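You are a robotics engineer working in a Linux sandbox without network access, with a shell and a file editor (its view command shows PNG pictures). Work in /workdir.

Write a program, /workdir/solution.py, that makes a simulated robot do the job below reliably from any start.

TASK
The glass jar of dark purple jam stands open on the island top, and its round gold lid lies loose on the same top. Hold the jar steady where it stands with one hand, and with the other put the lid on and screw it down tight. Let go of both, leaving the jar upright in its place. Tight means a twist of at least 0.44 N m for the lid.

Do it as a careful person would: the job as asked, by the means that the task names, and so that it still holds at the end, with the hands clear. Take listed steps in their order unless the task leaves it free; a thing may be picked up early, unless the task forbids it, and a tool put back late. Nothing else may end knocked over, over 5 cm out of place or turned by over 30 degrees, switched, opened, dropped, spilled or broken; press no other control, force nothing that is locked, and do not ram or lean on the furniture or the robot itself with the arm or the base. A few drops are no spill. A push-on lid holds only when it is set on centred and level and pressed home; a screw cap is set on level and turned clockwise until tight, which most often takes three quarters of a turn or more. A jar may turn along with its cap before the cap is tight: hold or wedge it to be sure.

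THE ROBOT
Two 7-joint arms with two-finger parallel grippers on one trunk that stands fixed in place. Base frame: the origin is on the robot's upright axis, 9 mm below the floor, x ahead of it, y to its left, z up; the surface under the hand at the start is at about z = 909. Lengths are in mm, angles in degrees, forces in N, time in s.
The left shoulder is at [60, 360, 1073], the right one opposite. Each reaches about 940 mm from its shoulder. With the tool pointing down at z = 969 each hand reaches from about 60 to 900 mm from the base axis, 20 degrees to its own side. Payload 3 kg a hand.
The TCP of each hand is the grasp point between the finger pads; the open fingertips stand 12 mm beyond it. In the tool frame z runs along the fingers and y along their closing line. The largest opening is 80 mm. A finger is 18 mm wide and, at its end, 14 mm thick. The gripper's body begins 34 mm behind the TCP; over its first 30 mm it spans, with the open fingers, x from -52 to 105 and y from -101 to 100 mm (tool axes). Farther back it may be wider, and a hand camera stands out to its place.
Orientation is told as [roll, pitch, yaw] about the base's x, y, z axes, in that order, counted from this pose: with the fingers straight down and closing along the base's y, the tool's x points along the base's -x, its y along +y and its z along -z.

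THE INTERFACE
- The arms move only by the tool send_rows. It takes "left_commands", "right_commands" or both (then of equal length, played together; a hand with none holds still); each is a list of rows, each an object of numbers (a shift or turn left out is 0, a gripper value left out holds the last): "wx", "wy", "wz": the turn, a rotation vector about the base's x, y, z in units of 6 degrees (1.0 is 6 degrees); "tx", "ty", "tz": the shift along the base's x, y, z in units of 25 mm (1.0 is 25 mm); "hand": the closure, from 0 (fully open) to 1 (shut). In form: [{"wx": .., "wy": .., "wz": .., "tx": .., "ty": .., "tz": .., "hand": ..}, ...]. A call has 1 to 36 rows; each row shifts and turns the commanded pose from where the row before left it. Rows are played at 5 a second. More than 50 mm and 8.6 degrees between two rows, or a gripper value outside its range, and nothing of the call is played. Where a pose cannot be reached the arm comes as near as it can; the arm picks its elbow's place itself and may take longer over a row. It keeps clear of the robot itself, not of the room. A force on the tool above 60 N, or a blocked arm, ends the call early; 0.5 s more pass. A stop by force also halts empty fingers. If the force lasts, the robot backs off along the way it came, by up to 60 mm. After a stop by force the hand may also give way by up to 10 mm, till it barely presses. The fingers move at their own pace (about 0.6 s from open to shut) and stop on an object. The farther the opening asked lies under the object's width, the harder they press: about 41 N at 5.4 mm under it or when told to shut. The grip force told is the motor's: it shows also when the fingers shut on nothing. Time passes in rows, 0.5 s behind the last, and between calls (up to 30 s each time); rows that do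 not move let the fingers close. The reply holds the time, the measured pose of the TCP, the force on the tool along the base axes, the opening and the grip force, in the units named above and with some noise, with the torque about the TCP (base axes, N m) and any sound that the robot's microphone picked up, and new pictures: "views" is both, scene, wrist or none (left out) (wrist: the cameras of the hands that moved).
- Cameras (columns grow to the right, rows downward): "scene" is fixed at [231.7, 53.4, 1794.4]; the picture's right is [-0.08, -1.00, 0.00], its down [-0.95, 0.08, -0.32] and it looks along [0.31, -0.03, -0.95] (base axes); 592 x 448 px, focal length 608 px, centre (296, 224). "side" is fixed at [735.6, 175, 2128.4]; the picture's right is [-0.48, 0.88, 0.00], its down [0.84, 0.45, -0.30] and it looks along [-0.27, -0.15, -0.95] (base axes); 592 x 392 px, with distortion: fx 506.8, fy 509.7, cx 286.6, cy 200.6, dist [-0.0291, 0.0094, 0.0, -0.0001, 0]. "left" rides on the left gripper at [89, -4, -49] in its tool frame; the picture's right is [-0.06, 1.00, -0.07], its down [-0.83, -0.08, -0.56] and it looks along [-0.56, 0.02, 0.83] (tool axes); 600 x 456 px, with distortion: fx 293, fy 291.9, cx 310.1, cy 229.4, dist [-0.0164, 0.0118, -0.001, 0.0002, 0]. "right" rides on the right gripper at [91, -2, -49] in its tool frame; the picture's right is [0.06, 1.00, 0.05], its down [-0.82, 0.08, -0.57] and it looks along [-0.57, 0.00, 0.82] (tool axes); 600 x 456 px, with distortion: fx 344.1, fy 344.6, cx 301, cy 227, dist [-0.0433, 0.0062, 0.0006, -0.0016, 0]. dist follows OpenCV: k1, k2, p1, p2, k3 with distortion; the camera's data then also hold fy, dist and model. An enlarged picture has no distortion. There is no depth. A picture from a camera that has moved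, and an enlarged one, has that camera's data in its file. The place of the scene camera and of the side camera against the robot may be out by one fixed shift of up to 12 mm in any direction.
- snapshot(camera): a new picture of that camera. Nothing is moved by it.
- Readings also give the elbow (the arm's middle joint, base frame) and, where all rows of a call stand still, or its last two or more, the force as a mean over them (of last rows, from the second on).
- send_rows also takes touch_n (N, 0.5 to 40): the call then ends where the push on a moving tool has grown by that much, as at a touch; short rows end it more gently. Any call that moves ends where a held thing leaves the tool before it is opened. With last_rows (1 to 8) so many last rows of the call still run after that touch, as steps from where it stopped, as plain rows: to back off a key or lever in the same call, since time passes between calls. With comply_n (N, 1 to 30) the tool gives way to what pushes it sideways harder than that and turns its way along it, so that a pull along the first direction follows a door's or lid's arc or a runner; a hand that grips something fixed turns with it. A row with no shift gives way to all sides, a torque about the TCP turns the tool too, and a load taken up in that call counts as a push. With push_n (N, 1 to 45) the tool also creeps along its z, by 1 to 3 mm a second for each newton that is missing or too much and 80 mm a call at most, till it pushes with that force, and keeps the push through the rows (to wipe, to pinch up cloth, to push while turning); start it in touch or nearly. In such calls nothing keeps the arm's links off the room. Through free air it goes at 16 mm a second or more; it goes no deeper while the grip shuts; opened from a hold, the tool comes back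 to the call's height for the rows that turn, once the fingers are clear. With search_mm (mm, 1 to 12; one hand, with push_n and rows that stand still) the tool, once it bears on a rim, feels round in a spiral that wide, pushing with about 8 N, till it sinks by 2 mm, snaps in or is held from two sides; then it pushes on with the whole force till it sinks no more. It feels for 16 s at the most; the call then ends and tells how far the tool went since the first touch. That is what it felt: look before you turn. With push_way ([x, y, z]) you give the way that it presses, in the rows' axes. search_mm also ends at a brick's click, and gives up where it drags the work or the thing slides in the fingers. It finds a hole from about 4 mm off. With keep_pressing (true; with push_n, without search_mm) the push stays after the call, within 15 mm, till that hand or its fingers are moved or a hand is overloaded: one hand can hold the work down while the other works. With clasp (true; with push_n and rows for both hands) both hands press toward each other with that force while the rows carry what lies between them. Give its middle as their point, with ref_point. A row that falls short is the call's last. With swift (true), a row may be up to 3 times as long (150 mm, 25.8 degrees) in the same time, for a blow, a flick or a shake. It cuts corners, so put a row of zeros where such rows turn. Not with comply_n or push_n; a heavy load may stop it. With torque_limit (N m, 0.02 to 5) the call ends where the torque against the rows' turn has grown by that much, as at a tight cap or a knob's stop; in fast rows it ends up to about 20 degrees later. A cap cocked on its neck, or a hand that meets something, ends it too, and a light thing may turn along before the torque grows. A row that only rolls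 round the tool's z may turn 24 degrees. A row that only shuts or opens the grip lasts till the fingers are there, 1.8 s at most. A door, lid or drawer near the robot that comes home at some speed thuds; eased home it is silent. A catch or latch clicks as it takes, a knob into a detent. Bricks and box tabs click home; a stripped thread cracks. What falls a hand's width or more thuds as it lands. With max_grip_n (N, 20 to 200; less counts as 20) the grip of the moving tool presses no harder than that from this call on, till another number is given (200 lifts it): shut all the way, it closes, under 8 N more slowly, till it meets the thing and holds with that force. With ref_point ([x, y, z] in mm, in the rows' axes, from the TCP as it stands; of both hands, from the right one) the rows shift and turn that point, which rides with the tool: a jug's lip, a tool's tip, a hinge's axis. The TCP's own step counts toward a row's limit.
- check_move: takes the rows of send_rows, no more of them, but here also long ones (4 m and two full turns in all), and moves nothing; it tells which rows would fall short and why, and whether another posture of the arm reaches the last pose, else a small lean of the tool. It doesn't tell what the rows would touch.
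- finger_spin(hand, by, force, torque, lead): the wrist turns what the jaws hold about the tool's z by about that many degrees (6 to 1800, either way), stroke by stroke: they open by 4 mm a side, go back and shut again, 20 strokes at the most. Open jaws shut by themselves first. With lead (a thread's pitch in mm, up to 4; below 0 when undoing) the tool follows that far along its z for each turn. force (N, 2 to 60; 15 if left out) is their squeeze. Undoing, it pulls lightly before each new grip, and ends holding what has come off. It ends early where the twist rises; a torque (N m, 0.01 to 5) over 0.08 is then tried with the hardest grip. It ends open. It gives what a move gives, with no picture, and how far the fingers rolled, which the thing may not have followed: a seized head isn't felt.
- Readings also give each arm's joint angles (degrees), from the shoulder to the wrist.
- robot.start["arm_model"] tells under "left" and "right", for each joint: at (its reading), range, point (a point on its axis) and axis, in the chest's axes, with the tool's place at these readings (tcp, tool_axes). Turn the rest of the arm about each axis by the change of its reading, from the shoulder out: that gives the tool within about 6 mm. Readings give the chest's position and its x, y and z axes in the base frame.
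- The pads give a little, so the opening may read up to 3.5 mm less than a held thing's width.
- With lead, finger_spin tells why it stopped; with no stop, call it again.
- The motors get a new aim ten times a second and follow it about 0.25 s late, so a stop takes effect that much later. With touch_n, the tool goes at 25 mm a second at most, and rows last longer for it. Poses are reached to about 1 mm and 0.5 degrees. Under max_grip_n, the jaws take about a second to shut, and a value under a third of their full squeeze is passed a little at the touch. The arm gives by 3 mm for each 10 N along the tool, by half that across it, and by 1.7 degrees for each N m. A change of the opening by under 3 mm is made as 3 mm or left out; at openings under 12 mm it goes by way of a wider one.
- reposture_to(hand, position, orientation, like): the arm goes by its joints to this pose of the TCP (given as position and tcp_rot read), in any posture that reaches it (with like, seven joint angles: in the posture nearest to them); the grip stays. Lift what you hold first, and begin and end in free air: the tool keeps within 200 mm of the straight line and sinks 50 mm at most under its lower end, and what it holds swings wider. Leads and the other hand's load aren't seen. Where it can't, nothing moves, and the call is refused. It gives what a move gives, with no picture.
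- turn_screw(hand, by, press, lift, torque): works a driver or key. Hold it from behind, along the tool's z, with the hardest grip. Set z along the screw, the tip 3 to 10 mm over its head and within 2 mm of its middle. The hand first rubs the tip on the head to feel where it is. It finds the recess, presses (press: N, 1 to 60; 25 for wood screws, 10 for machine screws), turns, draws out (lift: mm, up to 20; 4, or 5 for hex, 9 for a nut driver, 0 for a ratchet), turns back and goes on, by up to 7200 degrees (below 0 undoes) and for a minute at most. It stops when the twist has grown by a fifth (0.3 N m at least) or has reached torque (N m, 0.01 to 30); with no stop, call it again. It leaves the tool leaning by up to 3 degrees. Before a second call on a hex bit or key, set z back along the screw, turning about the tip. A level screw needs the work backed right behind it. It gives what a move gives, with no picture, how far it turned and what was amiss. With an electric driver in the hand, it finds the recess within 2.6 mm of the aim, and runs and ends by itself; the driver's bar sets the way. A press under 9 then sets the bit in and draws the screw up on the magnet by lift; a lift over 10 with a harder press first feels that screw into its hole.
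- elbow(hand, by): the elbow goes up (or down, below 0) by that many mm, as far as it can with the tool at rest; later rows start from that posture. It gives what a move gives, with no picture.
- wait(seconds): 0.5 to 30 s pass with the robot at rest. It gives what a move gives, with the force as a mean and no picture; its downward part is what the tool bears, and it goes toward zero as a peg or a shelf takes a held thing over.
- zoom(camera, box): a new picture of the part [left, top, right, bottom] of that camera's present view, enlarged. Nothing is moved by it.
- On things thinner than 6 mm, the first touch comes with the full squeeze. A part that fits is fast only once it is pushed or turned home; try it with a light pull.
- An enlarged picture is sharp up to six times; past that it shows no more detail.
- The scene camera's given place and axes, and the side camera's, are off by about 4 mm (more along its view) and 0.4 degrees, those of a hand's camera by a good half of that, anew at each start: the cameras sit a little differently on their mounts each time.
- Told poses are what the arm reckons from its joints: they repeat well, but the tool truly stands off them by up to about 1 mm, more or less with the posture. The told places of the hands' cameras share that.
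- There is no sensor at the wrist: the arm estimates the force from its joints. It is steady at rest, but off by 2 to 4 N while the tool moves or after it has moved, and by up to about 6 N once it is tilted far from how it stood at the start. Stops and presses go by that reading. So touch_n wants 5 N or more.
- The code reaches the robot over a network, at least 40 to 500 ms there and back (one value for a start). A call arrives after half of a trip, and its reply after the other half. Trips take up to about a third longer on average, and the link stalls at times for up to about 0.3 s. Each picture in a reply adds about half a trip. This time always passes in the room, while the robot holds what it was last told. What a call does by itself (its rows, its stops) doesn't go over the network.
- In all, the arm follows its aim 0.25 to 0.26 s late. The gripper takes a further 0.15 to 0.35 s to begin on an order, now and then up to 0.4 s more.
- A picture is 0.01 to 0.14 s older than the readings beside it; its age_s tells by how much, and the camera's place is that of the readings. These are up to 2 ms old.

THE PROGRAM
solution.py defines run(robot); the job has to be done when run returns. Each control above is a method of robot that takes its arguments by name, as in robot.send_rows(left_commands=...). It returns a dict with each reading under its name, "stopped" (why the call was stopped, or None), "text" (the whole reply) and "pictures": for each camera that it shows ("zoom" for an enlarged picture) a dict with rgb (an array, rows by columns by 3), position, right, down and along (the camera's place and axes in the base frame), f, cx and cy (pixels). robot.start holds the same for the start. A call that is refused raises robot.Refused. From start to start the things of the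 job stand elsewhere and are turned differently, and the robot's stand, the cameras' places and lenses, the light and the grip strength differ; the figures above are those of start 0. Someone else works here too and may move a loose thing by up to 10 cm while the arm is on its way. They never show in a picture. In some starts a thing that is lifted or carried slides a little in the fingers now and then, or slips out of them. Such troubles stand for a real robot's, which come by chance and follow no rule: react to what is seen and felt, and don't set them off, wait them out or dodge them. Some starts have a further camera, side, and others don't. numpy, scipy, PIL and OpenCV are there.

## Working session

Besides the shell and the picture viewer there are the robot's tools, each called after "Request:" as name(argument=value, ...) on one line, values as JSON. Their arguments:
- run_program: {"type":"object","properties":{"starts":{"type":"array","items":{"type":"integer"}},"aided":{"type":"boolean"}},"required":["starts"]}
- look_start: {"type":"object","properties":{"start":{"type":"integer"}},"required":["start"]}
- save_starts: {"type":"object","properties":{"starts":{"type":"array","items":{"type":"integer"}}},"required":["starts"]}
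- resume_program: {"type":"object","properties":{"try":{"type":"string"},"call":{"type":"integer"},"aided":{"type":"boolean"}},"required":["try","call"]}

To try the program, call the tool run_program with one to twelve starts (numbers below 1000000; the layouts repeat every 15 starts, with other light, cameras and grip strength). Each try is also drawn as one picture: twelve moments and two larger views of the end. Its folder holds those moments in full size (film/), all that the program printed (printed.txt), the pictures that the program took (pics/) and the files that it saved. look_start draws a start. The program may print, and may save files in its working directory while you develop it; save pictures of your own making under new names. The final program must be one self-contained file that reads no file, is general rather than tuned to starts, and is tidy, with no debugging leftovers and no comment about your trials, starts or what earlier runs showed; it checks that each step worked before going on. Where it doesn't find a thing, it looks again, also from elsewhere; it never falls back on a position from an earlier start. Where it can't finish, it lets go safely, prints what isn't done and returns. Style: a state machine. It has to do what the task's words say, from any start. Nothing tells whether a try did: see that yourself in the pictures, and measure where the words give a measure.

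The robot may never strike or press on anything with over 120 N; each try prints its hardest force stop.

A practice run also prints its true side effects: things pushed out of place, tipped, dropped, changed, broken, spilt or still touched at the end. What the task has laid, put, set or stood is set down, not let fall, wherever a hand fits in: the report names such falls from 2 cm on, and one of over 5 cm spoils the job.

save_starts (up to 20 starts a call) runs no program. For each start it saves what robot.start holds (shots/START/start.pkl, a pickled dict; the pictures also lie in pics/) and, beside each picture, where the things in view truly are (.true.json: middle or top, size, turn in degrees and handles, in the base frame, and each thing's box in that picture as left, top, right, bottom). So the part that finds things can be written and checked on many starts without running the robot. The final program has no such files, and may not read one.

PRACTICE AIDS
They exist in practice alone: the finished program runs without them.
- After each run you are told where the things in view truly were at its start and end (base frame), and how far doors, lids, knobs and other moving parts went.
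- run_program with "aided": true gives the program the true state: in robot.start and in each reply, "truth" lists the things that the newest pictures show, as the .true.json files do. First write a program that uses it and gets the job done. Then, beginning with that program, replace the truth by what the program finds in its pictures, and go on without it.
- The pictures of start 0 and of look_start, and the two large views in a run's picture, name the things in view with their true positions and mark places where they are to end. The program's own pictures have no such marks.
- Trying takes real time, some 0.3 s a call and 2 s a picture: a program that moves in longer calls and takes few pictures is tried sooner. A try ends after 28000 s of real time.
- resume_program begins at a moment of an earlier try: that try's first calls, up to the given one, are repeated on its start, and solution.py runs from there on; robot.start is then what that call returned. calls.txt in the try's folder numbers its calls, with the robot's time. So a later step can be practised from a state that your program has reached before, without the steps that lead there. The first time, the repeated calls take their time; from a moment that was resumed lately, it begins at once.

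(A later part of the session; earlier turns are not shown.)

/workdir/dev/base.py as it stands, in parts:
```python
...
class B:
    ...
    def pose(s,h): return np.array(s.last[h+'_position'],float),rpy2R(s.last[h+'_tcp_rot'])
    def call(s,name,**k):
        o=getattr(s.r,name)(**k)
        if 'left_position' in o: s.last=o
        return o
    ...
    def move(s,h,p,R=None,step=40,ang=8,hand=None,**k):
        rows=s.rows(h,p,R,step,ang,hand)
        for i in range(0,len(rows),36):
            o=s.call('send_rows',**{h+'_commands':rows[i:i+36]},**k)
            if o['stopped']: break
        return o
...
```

Request:
run_program(starts=[10], aided=true)

```text
start 10: the program ran to its end; ended at 77 s after 53 calls; force stops 0; side effects: none; picture: runs/004_start10/film.png
truly, at the start (base frame, mm): blueberry jam jar middle [586.0, 1.0, 1004.0], turned -84.0 degrees; lid middle [678.0, 203.0, 959.0], turned -58.0 degrees
truly, at the end (base frame, mm): blueberry jam jar middle [587.0, 1.0, 1004.0], turned -86.0 degrees; lid middle [587.0, 1.0, 1052.0], turned -8.0 degrees; left island drawer middle [712.0, -28.0, 789.0], slid to 0.0 (shut 0.0, open 349.0); felt pad middle [885.0, -225.0, 954.0], turned -113.0 degrees; felt pad middle [904.0, -194.0, 954.0], turned -150.0 degrees; bare wooden block middle [868.0, -307.0, 972.0], turned -78.0 degrees; felt pad backing card middle [919.0, -224.0, 952.0], turned -122.0 degrees; felt pad middle [914.0, -243.0, 954.0], turned -39.0 degrees; felt pad middle [933.0, -212.0, 954.0], turned -76.0 degrees; jewelled tray foot middle [958.0, 148.0, 989.0], turned -73.0 degrees
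truly, parts that move: left island drawer slides from 0 (shut) to 349 (open) mm: 0 at the start, 0 to 0 on the way, 0 at the end
 99.9, -6.5, 63.6, -49.6] stop stopped in row 4 (left hand): the torque grew by the amount asked; the commanded pose is now the measured one
turn 3 1 right t 66.7 [585.5, -10.6, 1009.8] [-56.9, 89.9, -152.3] F [4.2, 0.5, 3.5] M [-0.64, 0.3, 0.46] w 70.5 47.2 q [13.7, 20.0, 4.5, 123.4, 108.2, 75.1, 34.1] stop stopped in row 4 (left hand): the torque grew by the amount asked; the commanded pose is now the measured one
    ['head pan, tilt: [12.6, 28.9]', 'stopped in row 4 (left hand): the torque grew by the amount asked; the commanded pose is now the measured one']
   TRUTH stroke {'name': 'lid', 'centre': [587.0, 1.0, 1052.0], 'size': [62.0, 61.0, 14.0], 'yaw': -8.0, 'tilt': 0, 'foot_top_z': [1045.0, 1060.0]} {'name': 'blueberry jam jar', 'centre': [587.0, 1.0, 1004.0], 'size': [72.0, 72.0, 104.0], 'yaw': -86.0, 'tilt': 0, 'foot_top_z': [952.0, 1056.0]}
wait left t 67.9 [587.0, 0.7, 1050.1] [0.2, -0.2, -88.1] F [2.3, 0.1, 1.1] M [0.13, 0.24, 0.03] w 60.6 47.2 q [16.2, 17.3, 20.2, 100.0, -6.5, 63.6, -49.6] stop None
wait right t 67.9 [585.5, -10.7, 1009.8] [-73.8, 90.0, -169.3] F [4.1, 0.3, 3.2] M [-0.64, 0.36, 0.36] w 70.5 46.8 q [13.7, 19.9, 4.5, 123.5, 108.3, 75.1, 34.1] stop None
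wait left t 69.0 [587.0, 0.7, 1050.1] [0.2, -0.3, -88.0] F [2.4, 0.1, 1.1] M [0.16, 0.24, -0.11] w 60.6 46.9 q [16.2, 17.3, 20.2, 100.0, -6.5, 63.6, -49.6] stop None
wait right t 69.0 [585.4, -10.6, 1009.9] [-81.1, 89.9, -176.6] F [4.3, 0.2, 3.4] M [-0.67, 0.3, 0.5] w 70.5 46.7 q [13.7, 19.9, 4.5, 123.5, 108.4, 75.1, 34.1] stop None
wait left t 70.1 [587.0, 0.7, 1050.1] [0.2, -0.3, -88.0] F [1.8, 0.3, 1.4] M [0.09, 0.22, 0.06] w 60.6 47.1 q [16.2, 17.3, 20.2, 100.0, -6.5, 63.6, -49.6] stop None
wait right t 70.1 [585.4, -10.6, 1009.9] [-82.7, 89.9, -178.2] F [4.6, 1.1, 2.9] M [-0.57, 0.33, 0.3] w 70.5 46.7 q [13.7, 19.9, 4.5, 123.5, 108.4, 75.1, 34.0] stop None
open left t 71.2 [586.9, 0.7, 1050.1] [0.2, -0.3, -88.0] F [2.3, -0.7, 1.2] M [0.05, 0.19, -0.15] w 79.6 0.1 q [16.2, 17.3, 20.2, 100.0, -6.5, 63.6, -49.6] stop None
open right t 71.2 [585.1, -10.1, 1009.8] [-55.5, 89.9, -150.7] F [3.3, 1.4, 3.4] M [-0.65, 0.43, 0.56] w 70.5 46.6 q [13.8, 20.0, 4.5, 123.4, 108.1, 75.1, 34.2] stop None
   TRUTH end {'name': 'lid', 'centre': [587.0, 1.0, 1052.0], 'size': [62.0, 61.0, 14.0], 'yaw': -8.0, 'tilt': 0, 'foot_top_z': [1045.0, 1059.0]} {'name': 'blueberry jam jar', 'centre': [587.0, 1.0, 1004.0], 'size': [72.0, 72.0, 104.0], 'yaw': -86.0, 'tilt': 0, 'foot_top_z': [952.0, 1056.0]}
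```

```bash
cd /workdir; sed -e "s/ q \[[^]]*\]//; s/'name': //g; s/'size': [^]]*\], //g" runs/004_start10/printed.txt | cut -c1-260 | grep -v 'head pan, tilt: \[[0-9., -]*\].\]$' | head -60
```

```text
{'blueberry jam jar', 'centre': [586.0, 1.0, 1004.0], 'yaw': -84.0, 'tilt': 0, 'foot_top_z': [952.0, 1056.0]} {'lid', 'centre': [678.0, 203.0, 959.0], 'yaw': -58.0, 'tilt': 0, 'foot_top_z': [952.0, 966.0]}
touch left t 8.2 [678.9, 202.5, 964.4] [-0.1, 0.4, -48.5] F [0.5, 0.9, 2.2] M [0.18, 0.06, -0.02] w 80.1 0.1 stop stopped in row 11 (left hand): the force on the tool changed by as much as was asked; the commanded pose now lies on the row's line, as far along 
    ['head pan, tilt: [12.6, 28.9]', "stopped in row 11 (left hand): the force on the tool changed by as much as was asked; the commanded pose now lies on the row's line, as far along as the tool got"]
up left t 9.0 [677.6, 203.4, 965.3] [-0.4, 0.0, -48.5] F [1.5, 0.5, 0.9] M [0.2, 0.16, -0.1] w 80.1 0.1 stop None
shut left t 10.9 [677.5, 203.3, 966.4] [-0.1, -0.2, -48.5] F [1.2, 1.2, 3.8] M [0.08, 0.3, -0.15] w 60.6 47.6 stop None
   TRUTH lifted {'lid', 'centre': [678.0, 202.0, 975.0], 'yaw': -58.0, 'tilt': 0, 'foot_top_z': [967.0, 982.0]} {'blueberry jam jar', 'centre': [586.0, 1.0, 1004.0], 'yaw': -84.0, 'tilt': 0, 'foot_top_z': [952.0, 1056.0]}
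at right t 20.7 [585.3, -10.0, 1010.2] [-123.3, 90.0, 143.2] F [3.6, 0.3, 1.9] M [-0.39, 0.16, 0.61] w 80.1 0.0 stop None
shut right t 22.4 [585.2, -10.0, 1010.3] [-148.1, 90.0, 118.4] F [3.1, 0.3, 2.0] M [-0.25, 0.22, 0.62] w 70.2 46.6 stop None
above left t 27.0 [585.4, 0.2, 1079.0] [-0.3, -0.2, -48.5] F [0.8, 1.0, 0.4] M [0.08, 0.24, -0.08] w 60.6 47.2 stop None
   TRUTH above {'lid', 'centre': [586.0, 0.0, 1071.0], 'yaw': -58.0, 'tilt': 0, 'foot_top_z': [1064.0, 1079.0]} {'blueberry jam jar', 'centre': [587.0, 1.0, 1004.0], 'yaw': -84.0, 'tilt': 0, 'foot_top_z': [952.0, 1056.0]}
on left t 29.7 [585.9, -0.2, 1070.2] [0.0, -0.2, -48.5] F [0.8, 0.9, 0.8] M [0.05, 0.2, 0.01] w 60.6 46.8 stop stopped in row 9 (left hand): the force on the tool changed by as much as was asked; the commanded pose now lies on the row's line, as far along as t
on right t 29.7 [585.2, -10.0, 1010.3] [-151.3, 90.0, 115.3] F [4.2, 0.3, 2.4] M [-0.31, 0.22, 0.59] w 70.2 47.5 stop stopped in row 9 (left hand): the force on the tool changed by as much as was asked; the commanded pose now lies on the row's line, as far alo
    ['head pan, tilt: [12.6, 28.9]', "stopped in row 9 (left hand): the force on the tool changed by as much as was asked; the commanded pose now lies on the row's line, as far along as the tool got"]
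   TRUTH on {'lid', 'centre': [586.0, 0.0, 1063.0], 'yaw': -58.0, 'tilt': 0, 'foot_top_z': [1056.0, 1070.0]} {'blueberry jam jar', 'centre': [587.0, 1.0, 1004.0], 'yaw': -84.0, 'tilt': 0, 'foot_top_z': [952.0, 1056.0]}
turn 0 0 left t 31.4 [585.8, 0.4, 1065.6] [-0.2, 0.1, -78.4] F [1.6, -0.1, 0.6] M [0.18, 0.1, -0.13] w 60.6 47.4 stop None
turn 0 0 right t 31.4 [585.3, -10.2, 1010.3] [-150.9, 90.0, 115.6] F [4.5, 0.6, 2.5] M [-0.37, 0.26, 0.58] w 70.2 47.1 stop None
turn 0 1 left t 33.0 [585.8, 0.5, 1062.6] [0.2, 0.1, -108.5] F [3.8, 0.6, 4.0] M [0.12, 0.18, -0.09] w 60.6 46.5 stop None
turn 0 1 right t 33.0 [584.9, -10.3, 1010.3] [-46.7, 90.0, -140.2] F [2.9, -0.2, 3.0] M [-0.58, 0.22, 0.66] w 70.2 46.6 stop None
turn 0 2 left t 34.6 [586.0, 0.7, 1062.2] [0.2, 0.0, -138.7] F [2.9, -0.3, 3.2] M [0.27, 0.04, -0.04] w 60.6 47.2 stop None
turn 0 2 right t 34.6 [585.0, -10.3, 1010.2] [-36.4, 89.9, -129.9] F [3.3, 0.0, 3.0] M [-0.67, 0.27, 0.63] w 70.2 46.5 stop None
   TRUTH stroke {'lid', 'centre': [586.0, 1.0, 1055.0], 'yaw': -149.0, 'tilt': 0, 'foot_top_z': [1048.0, 1062.0]} {'blueberry jam jar', 'centre': [586.0, 1.0, 1004.0], 'yaw': -84.0, 'tilt': 0, 'foot_top_z': [952.0, 1056.0]}
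   TRUTH free {'lid', 'centre': [586.0, 1.0, 1055.0], 'yaw': -149.0, 'tilt': 0, 'foot_top_z': [1048.0, 1062.0]} {'blueberry jam jar', 'centre': [587.0, 1.0, 1004.0], 'yaw': -84.0, 'tilt': 0, 'foot_top_z': [952.0, 1056.0]}
regrip left t 41.3 [585.8, 0.7, 1058.6] [0.0, -0.2, -48.4] F [3.0, 0.3, 0.3] M [0.15, 0.06, -0.13] w 59.8 47.1 stop None
turn 1 0 left t 42.9 [586.0, 0.8, 1058.2] [-0.1, -0.2, -78.6] F [1.5, -0.5, 4.5] M [0.15, 0.31, -0.2] w 59.8 47.0 stop None
turn 1 0 right t 42.9 [585.0, -10.0, 1010.2] [-56.6, 89.9, -150.1] F [3.2, 0.6, 3.0] M [-0.56, 0.42, 0.62] w 70.2 47.2 stop None
turn 1 1 left t 44.5 [586.0, 0.8, 1057.7] [-0.2, -0.1, -108.5] F [1.7, 0.8, 6.6] M [0.14, 0.23, -0.05] w 59.8 47.3 stop None
turn 1 1 right t 44.5 [585.0, -10.1, 1010.2] [-63.4, 89.9, -156.9] F [2.6, 0.1, 3.1] M [-0.63, 0.3, 0.55] w 70.2 47.3 stop None
turn 1 2 left t 46.1 [586.0, 0.9, 1057.4] [-0.3, -0.1, -138.4] F [2.6, 1.4, 6.7] M [0.12, 0.27, -0.07] w 59.8 47.3 stop None
turn 1 2 right t 46.1 [585.1, -10.1, 1010.2] [-61.1, 89.8, -154.7] F [3.0, 0.7, 2.9] M [-0.53, 0.49, 0.64] w 70.2 47.1 stop None
   TRUTH stroke {'lid', 'centre': [586.0, 1.0, 1054.0], 'yaw': 121.0, 'tilt': 0, 'foot_top_z': [1047.0, 1061.0]} {'blueberry jam jar', 'centre': [586.0, 1.0, 1004.0], 'yaw': -84.0, 'tilt': 0, 'foot_top_z': [952.0, 1056.0]}
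   TRUTH free {'lid', 'centre': [586.0, 1.0, 1054.0], 'yaw': 121.0, 'tilt': 0, 'foot_top_z': [1047.0, 1061.0]} {'blueberry jam jar', 'centre': [586.0, 1.0, 1004.0], 'yaw': -84.0, 'tilt': 0, 'foot_top_z': [952.0, 1056.0]}
regrip left t 52.6 [585.9, 0.8, 1053.8] [0.2, 0.0, -48.8] F [3.8, 0.9, -1.0] M [0.14, 0.05, -0.12] w 60.8 47.3 stop None
turn 2 0 left t 54.2 [585.8, 0.8, 1053.5] [0.2, 0.0, -78.6] F [1.3, 0.4, 6.4] M [0.06, 0.16, -0.08] w 60.8 47.0 stop None
turn 2 0 right t 54.2 [584.8, -10.1, 1010.3] [35.6, 90.0, -57.9] F [2.8, 0.6, 2.8] M [-0.44, 0.33, 0.63] w 70.2 46.9 stop None
turn 2 1 left t 55.8 [586.0, 0.6, 1053.0] [0.0, 0.0, -108.5] F [-0.1, 2.6, 6.3] M [-0.04, 0.25, -0.02] w 60.8 47.0 stop None
turn 2 1 right t 55.8 [585.2, -10.3, 1010.2] [-69.2, 89.9, -162.8] F [4.2, 0.5, 3.2] M [-0.56, 0.36, 0.68] w 70.2 47.0 stop None
turn 2 2 left t 57.4 [585.7, 0.7, 1052.7] [-0.1, 0.1, -138.7] F [1.4, -0.9, 5.3] M [0.33, 0.18, -0.12] w 60.8 47.1 stop None
turn 2 2 right t 57.4 [585.1, -10.3, 1010.2] [-66.6, 90.0, -160.1] F [5.3, -0.1, 3.9] M [-0.61, 0.36, 0.73] w 70.2 46.9 stop None
   TRUTH stroke {'lid', 'centre': [586.0, 1.0, 1053.0], 'yaw': 31.0, 'tilt': 0, 'foot_top_z': [1046.0, 1060.0]} {'blueberry jam jar', 'centre': [586.0, 1.0, 1004.0], 'yaw': -84.0, 'tilt': 0, 'foot_top_z': [952.0, 1056.0]}
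   TRUTH free {'lid', 'centre': [587.0, 1.0, 1053.0], 'yaw': 31.0, 'tilt': 0, 'foot_top_z': [1046.0, 1060.0]} {'blueberry jam jar', 'centre': [587.0, 1.0, 1004.0], 'yaw': -84.0, 'tilt': 0, 'foot_top_z': [952.0, 1056.0]}
regrip left t 63.8 [585.8, 0.7, 1050.2] [0.4, 0.0, -48.3] F [2.7, 1.1, -0.9] M [-0.01, -0.01, -0.06] w 60.6 46.6 stop None
turn 3 0 left t 65.4 [586.2, 0.5, 1049.8] [0.3, -0.1, -77.9] F [3.5, -0.1, 5.6] M [0.1, 0.39, 0.15] w 60.3 47.0 stop None
turn 3 0 right t 65.4 [585.1, -10.4, 1010.2] [-110.3, 89.9, 155.8] F [3.9, 0.0, 3.3] M [-0.47, 0.43, 0.62] w 70.2 46.8 stop None
turn 3 1 left t 66.7 [587.0, 0.8, 1050.1] [0.2, -0.2, -88.1] F [2.7, 0.4, 1.1] M [0.1, 0.18, -0.05] w 60.6 47.3 stop stopped in row 4 (left hand): the torque grew by the amount asked; the commanded pose is now the measured one
turn 3 1 right t 66.7 [585.5, -10.6, 1009.8] [-56.9, 89.9, -152.3] F [4.2, 0.5, 3.5] M [-0.64, 0.3, 0.46] w 70.5 47.2 stop stopped in row 4 (left hand): the torque grew by the amount asked; the commanded pose is now the measured one
    ['head pan, tilt: [12.6, 28.9]', 'stopped in row 4 (left hand): the torque grew by the amount asked; the commanded pose is now the measured one']
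   TRUTH stroke {'lid', 'centre': [587.0, 1.0, 1052.0], 'yaw': -8.0, 'tilt': 0, 'foot_top_z': [1045.0, 1060.0]} {'blueberry jam jar', 'centre': [587.0, 1.0, 1004.0], 'yaw': -86.0, 'tilt': 0, 'foot_top_z': [952.0, 1056.0]}
wait left t 67.9 [587.0, 0.7, 1050.1] [0.2, -0.2, -88.1] F [2.3, 0.1, 1.1] M [0.13, 0.24, 0.03] w 60.6 47.2 stop None
wait right t 67.9 [585.5, -10.7, 1009.8] [-73.8, 90.0, -169.3] F [4.1, 0.3, 3.2] M [-0.64, 0.36, 0.36] w 70.5 46.8 stop None
wait left t 69.0 [587.0, 0.7, 1050.1] [0.2, -0.3, -88.0] F [2.4, 0.1, 1.1] M [0.16, 0.24, -0.11] w 60.6 46.9 stop None
wait right t 69.0 [585.4, -10.6, 1009.9] [-81.1, 89.9, -176.6] F [4.3, 0.2, 3.4] M [-0.67, 0.3, 0.5] w 70.5 46.7 stop None
wait left t 70.1 [587.0, 0.7, 1050.1] [0.2, -0.3, -88.0] F [1.8, 0.3, 1.4] M [0.09, 0.22, 0.06] w 60.6 47.1 stop None
wait right t 70.1 [585.4, -10.6, 1009.9] [-82.7, 89.9, -178.2] F [4.6, 1.1, 2.9] M [-0.57, 0.33, 0.3] w 70.5 46.7 stop None
open left t 71.2 [586.9, 0.7, 1050.1] [0.2, -0.3, -88.0] F [2.3, -0.7, 1.2] M [0.05, 0.19, -0.15] w 79.6 0.1 stop None
open right t 71.2 [585.1, -10.1, 1009.8] [-55.5, 89.9, -150.7] F [3.3, 1.4, 3.4] M [-0.65, 0.43, 0.56] w 70.5 46.6 stop None
   TRUTH end {'lid', 'centre': [587.0, 1.0, 1052.0], 'yaw': -8.0, 'tilt': 0, 'foot_top_z': [1045.0, 1059.0]} {'blueberry jam jar', 'centre': [587.0, 1.0, 1004.0], 'yaw': -86.0, 'tilt': 0, 'foot_top_z': [952.0, 1056.0]}
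```

View /workdir/runs/004_start10/film.png

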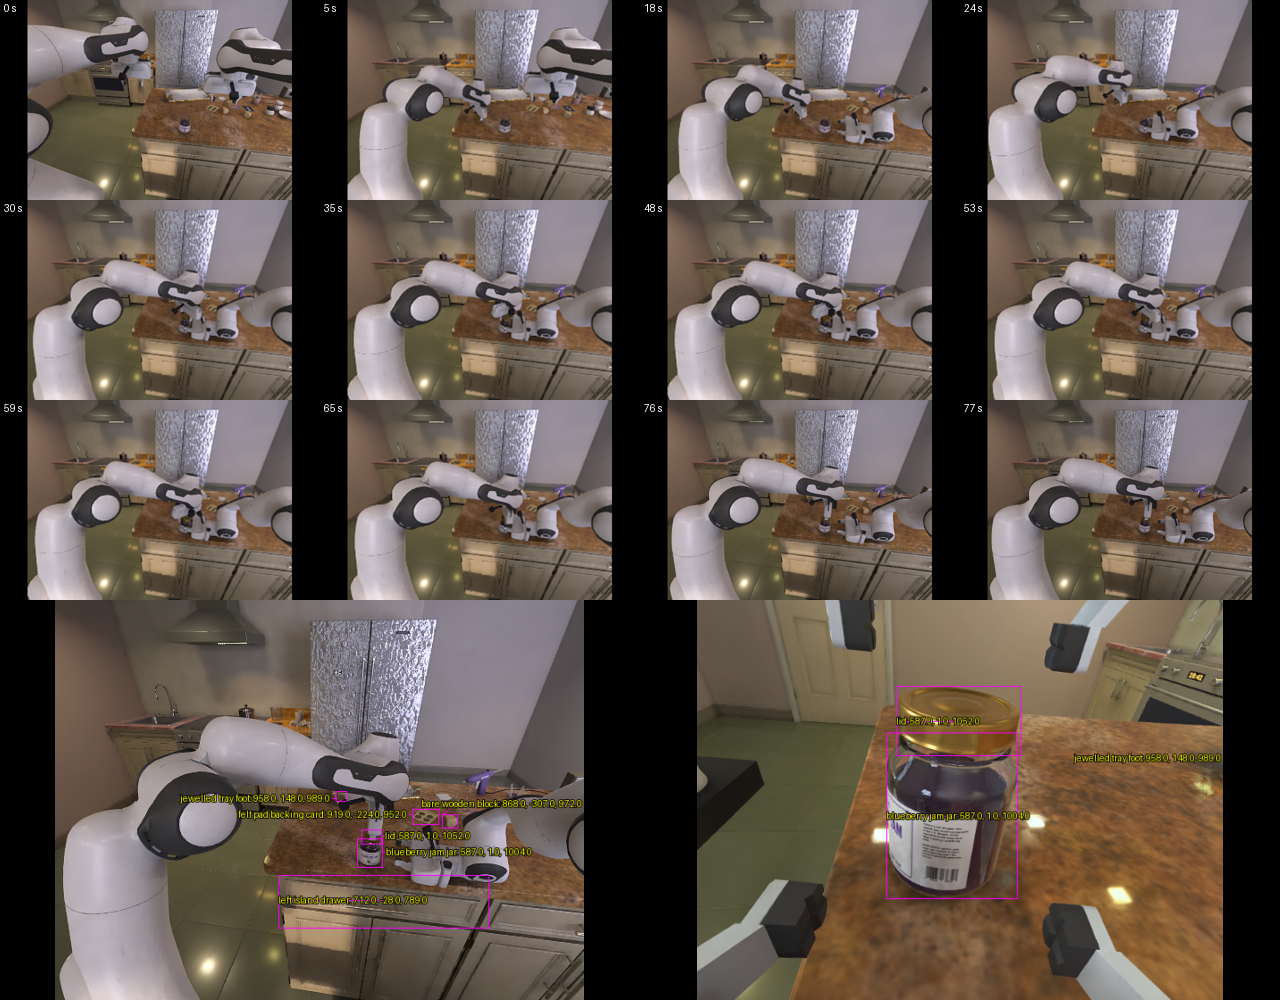

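```bash
cd /workdir; sed -n 10,20p runs/004_start10/calls.txt; cat > dev/e4.py <<'E'
def find(o,n):
    T=o['truth']; T=T['things'] if isinstance(T,dict) else T
    return next((t for t in T if t['name']==n),None)
def run(robot):
    b=B(robot)
    def tr(tag,cam='right'):
        o=robot.snapshot(camera=cam); l=find(o,'lid'); j=find(o,'blueberry jam jar'); print('   TRUTH',tag,l['centre'],l['tilt'],l['foot_top_z'],l['yaw'],'|',j['centre'],j['yaw'],j['tilt'])
    def extra(o):
        print('   ',[l for l in o['text'].split('\n') if not l.startswith(('left','right','time','chest','head'))])
    p0,R=b.pose('left')
    for d in [(0,0),(0.7,0),(0,0.7),(0,-1.2),(-1.2,0),(2,0),(0,-2.5),(-2.5,2.5),(2.5,2.5),(-5,0)]:
        xy=np.array([586.3,1.2])+d
        b.move('left',[*xy,1076],R,step=5);b.move('left',[*xy,1076],R,step=5)
        o=b.move('left',[*xy,1056],R,step=1.2,touch_n=6); print(d,'touch',o['left_position'],o['left_force'],o['time']); tr('touch')
        if o['left_position'][2]>1065:
            o=b.call('send_rows',left_commands=[{}]*3,push_n=8,search_mm=6); print('  search',o['left_position'],o['left_force'],o['time']); extra(o); tr('search')
        p,_=b.pose('left'); b.move('left',[p[0],p[1],1079],step=3); print('  up',b.last['left_position'],b.last['stopped'])
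E
cat dev/base.py dev/e4.py > solution.py
```

```text
10 20.7 s send_rows
11 22.4 s send_rows
12 23.6 s send_rows
13 26.0 s send_rows
14 27.0 s send_rows
15 27.1 s snapshot
16 27.2 s snapshot
17 29.7 s send_rows
18 29.8 s snapshot
19 31.4 s send_rows
20 33.0 s send_rows
```

Request:
resume_program(try="004_start10", call=14, aided=true)

```text
start 10: the program ran to its end; ended at 123 s after 66 calls; force stops 0; side effects: food is still touched; food/cap is still touched; picture: runs/005_start10/film.png
truly, at the start (base frame, mm): blueberry jam jar middle [586.0, 1.0, 1004.0], turned -84.0 degrees; lid middle [678.0, 203.0, 959.0], turned -58.0 degrees
truly, at the end (base frame, mm): blueberry jam jar middle [586.0, 0.0, 1004.0], turned -81.0 degrees; lid middle [586.0, 0.0, 1071.0], turned -48.0 degrees; left island drawer middle [712.0, -28.0, 789.0], slid to 0.0 (shut 0.0, open 349.0); felt pad middle [904.0, -194.0, 954.0], turned -150.0 degrees; felt pad middle [885.0, -225.0, 954.0], turned -113.0 degrees; felt pad backing card middle [919.0, -224.0, 952.0], turned -122.0 degrees; felt pad middle [933.0, -212.0, 954.0], turned -76.0 degrees; felt pad middle [914.0, -243.0, 954.0], turned -39.0 degrees; jewelled tray foot middle [958.0, 148.0, 989.0], turned -73.0 degrees; bare wooden block middle [868.0, -307.0, 972.0], turned -78.0 degrees
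truly, parts that move: left island drawer slides from 0 (shut) to 349 (open) mm: 0 at the start, 0 to 0 on the way, 0 at the end
3.0 | [586.0, 1.0, 1004.0] -83.0 0
  search [586.3, 0.8, 1062.9] [1.3, 0.2, 0.8] 77.6
    ['the left tool went since the first touch: [-2.4, 0.3, -7.6]', 'stopped in row 3 (left hand): it sank and bears again, or is held from two sides; the commanded pose is now the measured one']
   TRUTH search [587.0, 1.0, 1056.0] 0 [1048.0, 1063.0] -48.0 | [586.0, 1.0, 1004.0] -82.0 0
  up [586.4, 1.0, 1079.0] None
(0, -2.5) touch [586.6, -1.2, 1070.7] [2.2, 0.6, 0.7] 83.5
   TRUTH touch [587.0, -1.0, 1063.0] 1 [1056.0, 1071.0] -48.0 | [586.0, 0.0, 1004.0] -82.0 0
  search [585.9, 0.3, 1062.8] [-0.2, 1.5, 0.5] 87.7
    ['the left tool went since the first touch: [-1.1, 1.4, -7.6]', 'stopped in row 3 (left hand): it sank and bears again, or is held from two sides; the commanded pose is now the measured one']
   TRUTH search [586.0, 0.0, 1055.0] 0 [1048.0, 1063.0] -48.0 | [586.0, 0.0, 1004.0] -82.0 0
  up [586.1, 0.1, 1079.0] None
(-2.5, 2.5) touch [584.2, 3.0, 1070.6] [0.4, 1.1, -0.5] 93.8
   TRUTH touch [585.0, 3.0, 1063.0] 0 [1056.0, 1071.0] -48.0 | [586.0, 0.0, 1004.0] -82.0 0
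  search [585.8, 0.9, 1062.9] [0.8, 0.7, 1.8] 97.3
    ['the left tool went since the first touch: [1.8, -1.7, -7.7]', 'stopped in row 3 (left hand): it sank and bears again, or is held from two sides; the commanded pose is now the measured one']
   TRUTH search [586.0, 0.0, 1055.0] 0 [1048.0, 1063.0] -48.0 | [586.0, 0.0, 1004.0] -82.0 0
  up [585.6, 0.6, 1079.0] None
(2.5, 2.5) touch [588.9, 4.0, 1070.5] [1.3, 1.7, 1.6] 103.5
   TRUTH touch [589.0, 3.0, 1063.0] 1 [1055.0, 1071.0] -48.0 | [586.0, 0.0, 1004.0] -82.0 0
  search [585.6, 0.8, 1063.0] [1.4, 0.9, 2.4] 109.9
    ['the left tool went since the first touch: [-3.4, -3.1, -7.5]', 'stopped in row 3 (left hand): it sank and bears again, or is held from two sides; the commanded pose is now the measured one']
   TRUTH search [586.0, 0.0, 1055.0] 0 [1048.0, 1063.0] -47.0 | [586.0, 0.0, 1004.0] -81.0 0
  up [585.8, 0.5, 1078.7] None
(-5, 0) touch [581.9, 0.7, 1070.8] [1.6, 0.7, 0.4] 116.1
   TRUTH touch [582.0, 0.0, 1063.0] 1 [1056.0, 1071.0] -48.0 | [586.0, 0.0, 1004.0] -81.0 0
  search [585.1, 0.9, 1063.2] [-0.1, 0.3, 0.2] 120.6
    ['the left tool went since the first touch: [2.8, 0.0, -7.7]', 'stopped in row 3 (left hand): it sank and bears again, or is held from two sides; the commanded pose is now the measured one']
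   TRUTH search [586.0, 0.0, 1055.0] 0 [1048.0, 1063.0] -48.0 | [586.0, 0.0, 1004.0] -81.0 0
  up [585.0, 0.6, 1078.7] None
```

```bash
cd /workdir; head -32 runs/005_start10/printed.txt | cut -c1-200; sed -n 40,53p runs/004_start10/calls.txt; cat > dev/e5.py <<'E'
def find(o,n):
    T=o['truth']; T=T['things'] if isinstance(T,dict) else T
    return next((t for t in T if t['name']==n),None)
def run(robot):
    b=B(robot)
    def tr(tag,cam='right'):
        o=robot.snapshot(camera=cam); l=find(o,'lid'); j=find(o,'blueberry jam jar'); print('   TRUTH',tag,l['centre'],l['tilt'],l['foot_top_z'],l['yaw'],'|',j['centre'],j['yaw'],j['tilt'])
    def extra(o):
        return [l for l in o['text'].split('\n') if not l.startswith(('left','right','time','chest','head'))]
    def sh(tag,o): print(tag,o['time'],o['left_position'],o['left_tcp_rot'],o['left_force'],o['left_moment'],'R',o['right_force'],o['right_moment'],extra(o))
    for i in range(6): sh('w',b.call('wait',seconds=1))
    for i in range(3): sh('s',b.call('send_rows',left_commands=[{}]*8))
    for i in range(22):
        o=b.call('send_rows',left_commands=[{'wz':-1/6}]*2+[{}]*4); sh(i,o)
        if i%3==2: tr('')
E
cat dev/base.py dev/e5.py > solution.py
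```

```text
(0, 0) touch [586.2, 1.5, 1062.6] [-0.2, 1.8, 2.1] 32.2
   TRUTH touch [587.0, 1.0, 1055.0] 0 [1048.0, 1063.0] -58.0 | [587.0, 1.0, 1004.0] -84.0 0
  up [586.5, 1.3, 1078.5] None
(0.7, 0) touch [586.9, 0.2, 1070.3] [0.3, -0.2, 1.3] 38.0
   TRUTH touch [587.0, 0.0, 1063.0] 0 [1056.0, 1070.0] -58.0 | [587.0, 1.0, 1004.0] -84.0 0
  search [586.1, 1.4, 1064.0] [1.0, -0.2, 2.3] 42.0
    ['the left tool went since the first touch: [-1.0, 1.4, -5.3]', 'stopped in row 3 (left hand): it sank and bears again, or is held from two sides; the commanded pose is now the measured one']
   TRUTH search [586.0, 1.0, 1057.0] 3 [1047.0, 1066.0] -59.0 | [586.0, 1.0, 1004.0] -83.0 0
  up [586.3, 1.4, 1079.1] None
(0, 0.7) touch [586.3, 2.3, 1062.8] [0.6, -0.3, 1.2] 49.0
   TRUTH touch [586.0, 2.0, 1056.0] 0 [1048.0, 1063.0] -53.0 | [586.0, 2.0, 1004.0] -83.0 0
  up [586.4, 2.3, 1079.3] None
(0, -1.2) touch [586.9, -0.1, 1070.2] [0.9, 0.2, 0.5] 54.8
   TRUTH touch [587.0, 0.0, 1063.0] 0 [1056.0, 1070.0] -53.0 | [586.0, 1.0, 1004.0] -83.0 0
  search [586.1, 1.8, 1062.5] [0.4, 0.4, 0.5] 58.6
    ['the left tool went since the first touch: [-1.0, 1.9, -7.6]', 'stopped in row 3 (left hand): it sank and bears again, or is held from two sides; the commanded pose is now the measured one']
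   TRUTH search [587.0, 1.0, 1055.0] 0 [1048.0, 1063.0] -53.0 | [587.0, 1.0, 1004.0] -83.0 0
  up [586.4, 1.5, 1079.6] None
(-1.2, 0) touch [585.4, 0.9, 1070.3] [1.3, 0.3, 2.2] 64.5
   TRUTH touch [586.0, 1.0, 1063.0] 0 [1056.0, 1070.0] -53.0 | [587.0, 1.0, 1004.0] -83.0 0
  search [585.9, 1.4, 1062.7] [2.1, -0.2, 3.0] 67.8
    ['the left tool went since the first touch: [1.0, 0.3, -7.4]', 'stopped in row 3 (left hand): it sank and bears again, or is held from two sides; the commanded pose is now the measured one']
   TRUTH search [586.0, 1.0, 1055.0] 0 [1048.0, 1063.0] -53.0 | [586.0, 1.0, 1004.0] -83.0 0
  up [586.1, 1.2, 1079.3] None
(2, 0) touch [588.3, 0.6, 1070.5] [1.4, 0.3, 2.1] 73.6
   TRUTH touch [589.0, 0.0, 1063.0] 0 [1056.0, 1071.0] -53.0 | [586.0, 1.0, 1004.0] -83.0 0
  search [586.3, 0.8, 1062.9] [1.3, 0.2, 0.8] 77.6
    ['the left tool went since the first touch: [-2.4, 0.3, -7.6]', 'stopped in row 3 (left hand): it sank and bears again, or is held from two sides; the commanded pose is now the measured one']
   TRUTH search [587.0, 1.0, 1056.0] 0 [1048.0, 1063.0] -48.0 | [586.0, 1.0, 1004.0] -82.0 0
  up [586.4, 1.0, 1079.0] None
(0, -2.5) touch [586.6, -1.2, 1070.7] [2.2, 0.6, 0.7] 83.5
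   TRUTH touch [587.0, -1.0, 1063.0] 1 [1056.0, 1071.0] -48.0 | [586.0, 0.0, 1004.0] -82.0 0
40 62.0 s send_rows
41 62.1 s snapshot
42 63.8 s send_rows
43 65.4 s send_rows
44 66.7 s send_rows
45 66.8 s snapshot
46 67.9 s wait
47 69.0 s wait
48 70.1 s wait
49 71.2 s send_rows
50 72.6 s send_rows
51 72.7 s snapshot
52 74.2 s send_rows
53 76.4 s send_rows
```

Request:
resume_program(try="004_start10", call=43, aided=true)

```text
start 10: the program ran to its end; ended at 122 s after 38 calls; force stops 0; side effects: food is still touched; food/cap is still touched; picture: runs/006_start10/film.png
truly, at the start (base frame, mm): blueberry jam jar middle [586.0, 1.0, 1004.0], turned -84.0 degrees; lid middle [678.0, 203.0, 959.0], turned -58.0 degrees
truly, at the end (base frame, mm): blueberry jam jar middle [587.0, -1.0, 1004.0], turned -88.0 degrees; lid middle [586.0, -2.0, 1053.0], turned -12.0 degrees; left island drawer middle [712.0, -28.0, 789.0], slid to 0.0 (shut 0.0, open 349.0); felt pad middle [904.0, -194.0, 954.0], turned -150.0 degrees; felt pad middle [885.0, -225.0, 954.0], turned -113.0 degrees; felt pad backing card middle [919.0, -224.0, 952.0], turned -122.0 degrees; jewelled tray foot middle [958.0, 148.0, 989.0], turned -73.0 degrees; felt pad middle [933.0, -212.0, 954.0], turned -76.0 degrees; felt pad middle [914.0, -243.0, 954.0], turned -39.0 degrees; bare wooden block middle [868.0, -307.0, 972.0], turned -78.0 degrees; felt pad middle [1001.0, 160.0, 970.0], turned 116.0 degrees
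truly, parts that move: left island drawer slides from 0 (shut) to 349 (open) mm: 0 at the start, 0 to 0 on the way, 0 at the end
 1004.0] -86.0 0
6 94.4 [586.8, 0.7, 1049.9] [0.3, -0.2, -88.9] [3.7, 1.0, 4.9] [-0.18, 0.54, 1.75] R [2.3, 3.0, 1.8] [-0.35, 0.21, -1.32] []
7 96.2 [586.9, 0.9, 1049.9] [0.3, -0.2, -90.6] [3.6, -1.3, 5.4] [0.01, 0.51, 1.91] R [3.2, 2.2, 3.6] [-0.68, 0.17, -1.63] []
8 98.0 [587.1, 1.6, 1049.7] [0.3, -0.3, -92.6] [2.9, 0.7, 4.3] [-0.14, 0.45, 1.95] R [2.3, 3.4, 5.2] [-0.49, 0.15, -1.69] []
   TRUTH  [587.0, 1.0, 1052.0] 0 [1045.0, 1060.0] -11.0 | [587.0, 1.0, 1004.0] -87.0 0
9 99.9 [586.9, 2.3, 1049.6] [0.5, -0.2, -94.8] [4.2, 3.2, 5.3] [-0.05, 0.28, 1.76] R [1.3, 1.0, 5.6] [-0.46, 0.18, -1.37] []
10 101.7 [587.2, 2.8, 1049.7] [0.3, -0.1, -96.9] [3.5, 3.5, 5.4] [-0.16, 0.19, 1.75] R [1.0, -0.3, 6.0] [-0.5, 0.21, -1.43] []
11 103.5 [587.6, 3.0, 1049.8] [0.6, -0.2, -99.1] [4.4, 5.0, 4.9] [-0.21, 0.32, 1.62] R [0.5, -1.3, 6.8] [-0.5, 0.16, -1.29] []
   TRUTH  [587.0, -2.0, 1053.0] 1 [1045.0, 1060.0] -10.0 | [587.0, -1.0, 1004.0] -86.0 1
12 105.4 [587.8, 4.2, 1049.9] [0.5, -0.1, -101.8] [5.5, 6.8, 4.6] [0.15, 0.35, 1.29] R [-0.4, -3.5, 6.9] [-0.51, 0.22, -0.94] []
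13 107.2 [588.4, 5.4, 1050.0] [0.5, -0.2, -104.3] [5.0, 7.4, 5.0] [0.04, 0.24, 0.85] R [-0.5, -4.1, 7.9] [-0.48, 0.16, -0.46] []
14 109.0 [588.9, 5.6, 1050.1] [0.5, -0.1, -105.9] [5.6, 8.2, 6.0] [0.09, 0.37, 1.01] R [-0.2, -5.3, 5.9] [-0.26, 0.17, -0.6] []
   TRUTH  [586.0, -3.0, 1053.0] 1 [1045.0, 1060.0] -9.0 | [587.0, -2.0, 1004.0] -85.0 1
15 111.0 [589.2, 5.8, 1050.2] [0.4, -0.3, -107.4] [7.1, 7.0, 5.2] [0.09, 0.21, 1.51] R [-1.4, -5.4, 6.2] [-0.32, 0.11, -0.88] []
16 112.8 [589.1, 5.4, 1050.2] [0.2, -0.2, -109.8] [5.8, 8.4, 5.7] [-0.02, 0.44, 1.17] R [-1.0, -6.0, 6.5] [-0.38, 0.15, -0.66] []
17 114.6 [588.9, 4.3, 1050.2] [0.3, -0.2, -111.9] [4.9, 7.1, 6.6] [0.1, 0.4, 1.27] R [-1.3, -5.8, 6.5] [-0.44, 0.1, -0.79] []
   TRUTH  [586.0, -3.0, 1053.0] 1 [1045.0, 1061.0] -10.0 | [587.0, -2.0, 1004.0] -86.0 1
18 116.5 [588.9, 4.2, 1050.2] [0.4, -0.3, -113.2] [5.7, 6.0, 4.5] [0.11, 0.26, 1.63] R [-2.2, -5.3, 6.2] [-0.47, 0.06, -1.06] []
19 118.3 [588.8, 3.6, 1050.2] [0.6, -0.2, -115.1] [5.2, 6.3, 4.1] [-0.04, 0.18, 1.65] R [-2.3, -5.3, 5.8] [-0.52, 0.05, -1.22] []
20 120.1 [588.9, 3.7, 1050.1] [0.4, -0.3, -116.3] [4.9, 4.5, 3.2] [0.02, 0.04, 2.03] R [-2.4, -3.6, 6.7] [-0.59, 0.07, -1.47] []
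   TRUTH  [586.0, -2.0, 1053.0] 1 [1045.0, 1060.0] -11.0 | [587.0, -2.0, 1004.0] -87.0 1
21 122.0 [588.9, 3.4, 1050.1] [0.6, -0.4, -118.3] [5.6, 4.9, 4.6] [0.12, 0.03, 2.23] R [-2.0, -3.4, 6.6] [-0.6, 0.12, -1.72] []
```

```bash
cd /workdir; head -19 runs/006_start10/printed.txt | cut -c1-200; ls runs/004_start10/pics | grep png | tr '\n' ' '; cat > tmp/mont.py <<'E'
import sys
from PIL import Image,ImageDraw
fs=sys.argv[2:];n=int(sys.argv[1]);W=Image.new('RGB',(n*604,((len(fs)+n-1)//n)*460))
for i,f in enumerate(fs):
    im=Image.open(f).convert('RGB');ImageDraw.Draw(im).text((3,3),f[-34:],fill=(255,255,0));W.paste(im,((i%n)*604,(i//n)*460))
W.save('/workdir/tmp/a.jpg',quality=88)
E
python3 tmp/mont.py 3 $(ls runs/004_start10/pics/*.png | sed -n '5,13p')
```

```text
w 67.0 [586.3, 0.6, 1050.0] [0.3, -0.2, -78.0] [3.3, -0.3, 6.0] [0.24, 0.33, 0.08] R [4.8, -0.1, 3.4] [-0.73, 0.43, 0.64] []
w 68.6 [586.3, 0.7, 1050.0] [0.4, -0.2, -78.0] [3.9, 0.3, 5.9] [0.06, 0.39, 0.1] R [4.0, -0.6, 3.3] [-0.29, 0.29, 0.61] []
w 70.2 [586.2, 0.6, 1050.0] [0.4, -0.1, -78.2] [3.2, -1.5, 6.3] [0.25, 0.13, 0.16] R [3.7, 0.5, 3.5] [-0.73, 0.37, 0.58] []
w 71.8 [586.2, 0.6, 1050.0] [0.4, 0.0, -78.3] [3.4, -0.9, 5.7] [0.23, 0.13, 0.1] R [3.3, 0.8, 3.9] [-0.78, 0.37, 0.64] []
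w 73.3 [586.1, 0.6, 1050.0] [0.4, 0.0, -78.3] [2.5, 0.4, 5.4] [0.05, 0.22, 0.1] R [2.2, -0.5, 3.7] [-0.61, 0.37, 0.65] []
w 74.9 [586.2, 0.7, 1050.0] [0.4, 0.1, -78.3] [0.9, 1.2, 6.0] [0.07, 0.04, -0.03] R [5.3, -0.9, 2.1] [-0.65, 0.38, 0.76] []
s 77.1 [586.2, 0.6, 1050.0] [0.4, 0.1, -78.3] [3.5, 0.1, 3.5] [0.08, 0.25, -0.01] R [2.1, -0.5, 4.5] [-0.71, 0.27, 0.66] []
s 79.3 [586.2, 0.8, 1050.0] [0.4, 0.1, -78.3] [3.3, 2.1, 5.6] [-0.03, 0.28, -0.03] R [4.1, -0.7, 2.0] [-0.16, 0.3, 0.64] []
s 81.5 [586.2, 0.7, 1050.0] [0.3, 0.1, -78.3] [3.5, 1.1, 5.2] [0.3, 0.19, 0.27] R [2.8, 0.7, 2.8] [-0.85, 0.17, 0.25] []
0 83.3 [586.1, 0.9, 1049.9] [0.3, -0.1, -80.0] [3.8, 1.5, 4.1] [-0.08, 0.24, 0.18] R [0.5, 1.8, 3.9] [-0.61, 0.19, 0.16] []
1 85.1 [586.1, 0.8, 1049.9] [0.3, -0.3, -81.8] [3.6, 0.8, 5.5] [0.14, 0.1, 0.28] R [0.2, 1.9, 2.0] [-0.68, 0.13, -0.05] []
2 86.9 [586.2, 0.5, 1050.0] [0.4, -0.2, -83.7] [2.4, 2.8, 5.2] [-0.07, 0.39, 0.17] R [0.9, 0.7, 1.7] [-0.33, 0.22, 0.01] []
   TRUTH  [586.0, 1.0, 1053.0] 0 [1045.0, 1060.0] -6.0 | [586.0, 1.0, 1004.0] -84.0 0
3 88.9 [586.1, 0.6, 1050.0] [0.4, -0.2, -85.6] [3.7, 2.3, 4.6] [-0.2, 0.47, 0.24] R [1.2, 0.8, 1.9] [-0.36, 0.18, 0.02] []
4 90.7 [586.5, 0.6, 1049.9] [0.2, -0.2, -86.8] [4.2, 1.3, 4.1] [-0.15, 0.33, 0.79] R [1.5, 1.8, 1.7] [-0.37, 0.22, -0.49] []
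5 92.5 [586.5, 0.7, 1049.9] [0.3, -0.2, -87.9] [5.5, -0.6, 3.3] [-0.1, 0.56, 1.24] R [0.5, 2.4, 3.4] [-0.51, 0.16, -0.99] []
   TRUTH  [587.0, 1.0, 1053.0] 0 [1045.0, 1060.0] -9.0 | [587.0, 1.0, 1004.0] -86.0 0
6 94.4 [586.8, 0.7, 1049.9] [0.3, -0.2, -88.9] [3.7, 1.0, 4.9] [-0.18, 0.54, 1.75] R [2.3, 3.0, 1.8] [-0.35, 0.21, -1.32] []
7 96.2 [586.9, 0.9, 1049.9] [0.3, -0.2, -90.6] [3.6, -1.3, 5.4] [0.01, 0.51, 1.91] R [3.2, 2.2, 3.6] [-0.68, 0.17, -1.63] []
000_left.png 000_right.png 000_scene.png 000_side.png 001_left.png 002_left.png 006_left.png 009_left.png 011_right.png 013_right.png 014_right.png 019_right.png 020_left.png 023_right.png 027_right.png 031_right.png 037_right.png 041_right.png 047_right.png 051_right.png 056_right.png 063_right.png 065_right.png 065_scene.png 
```

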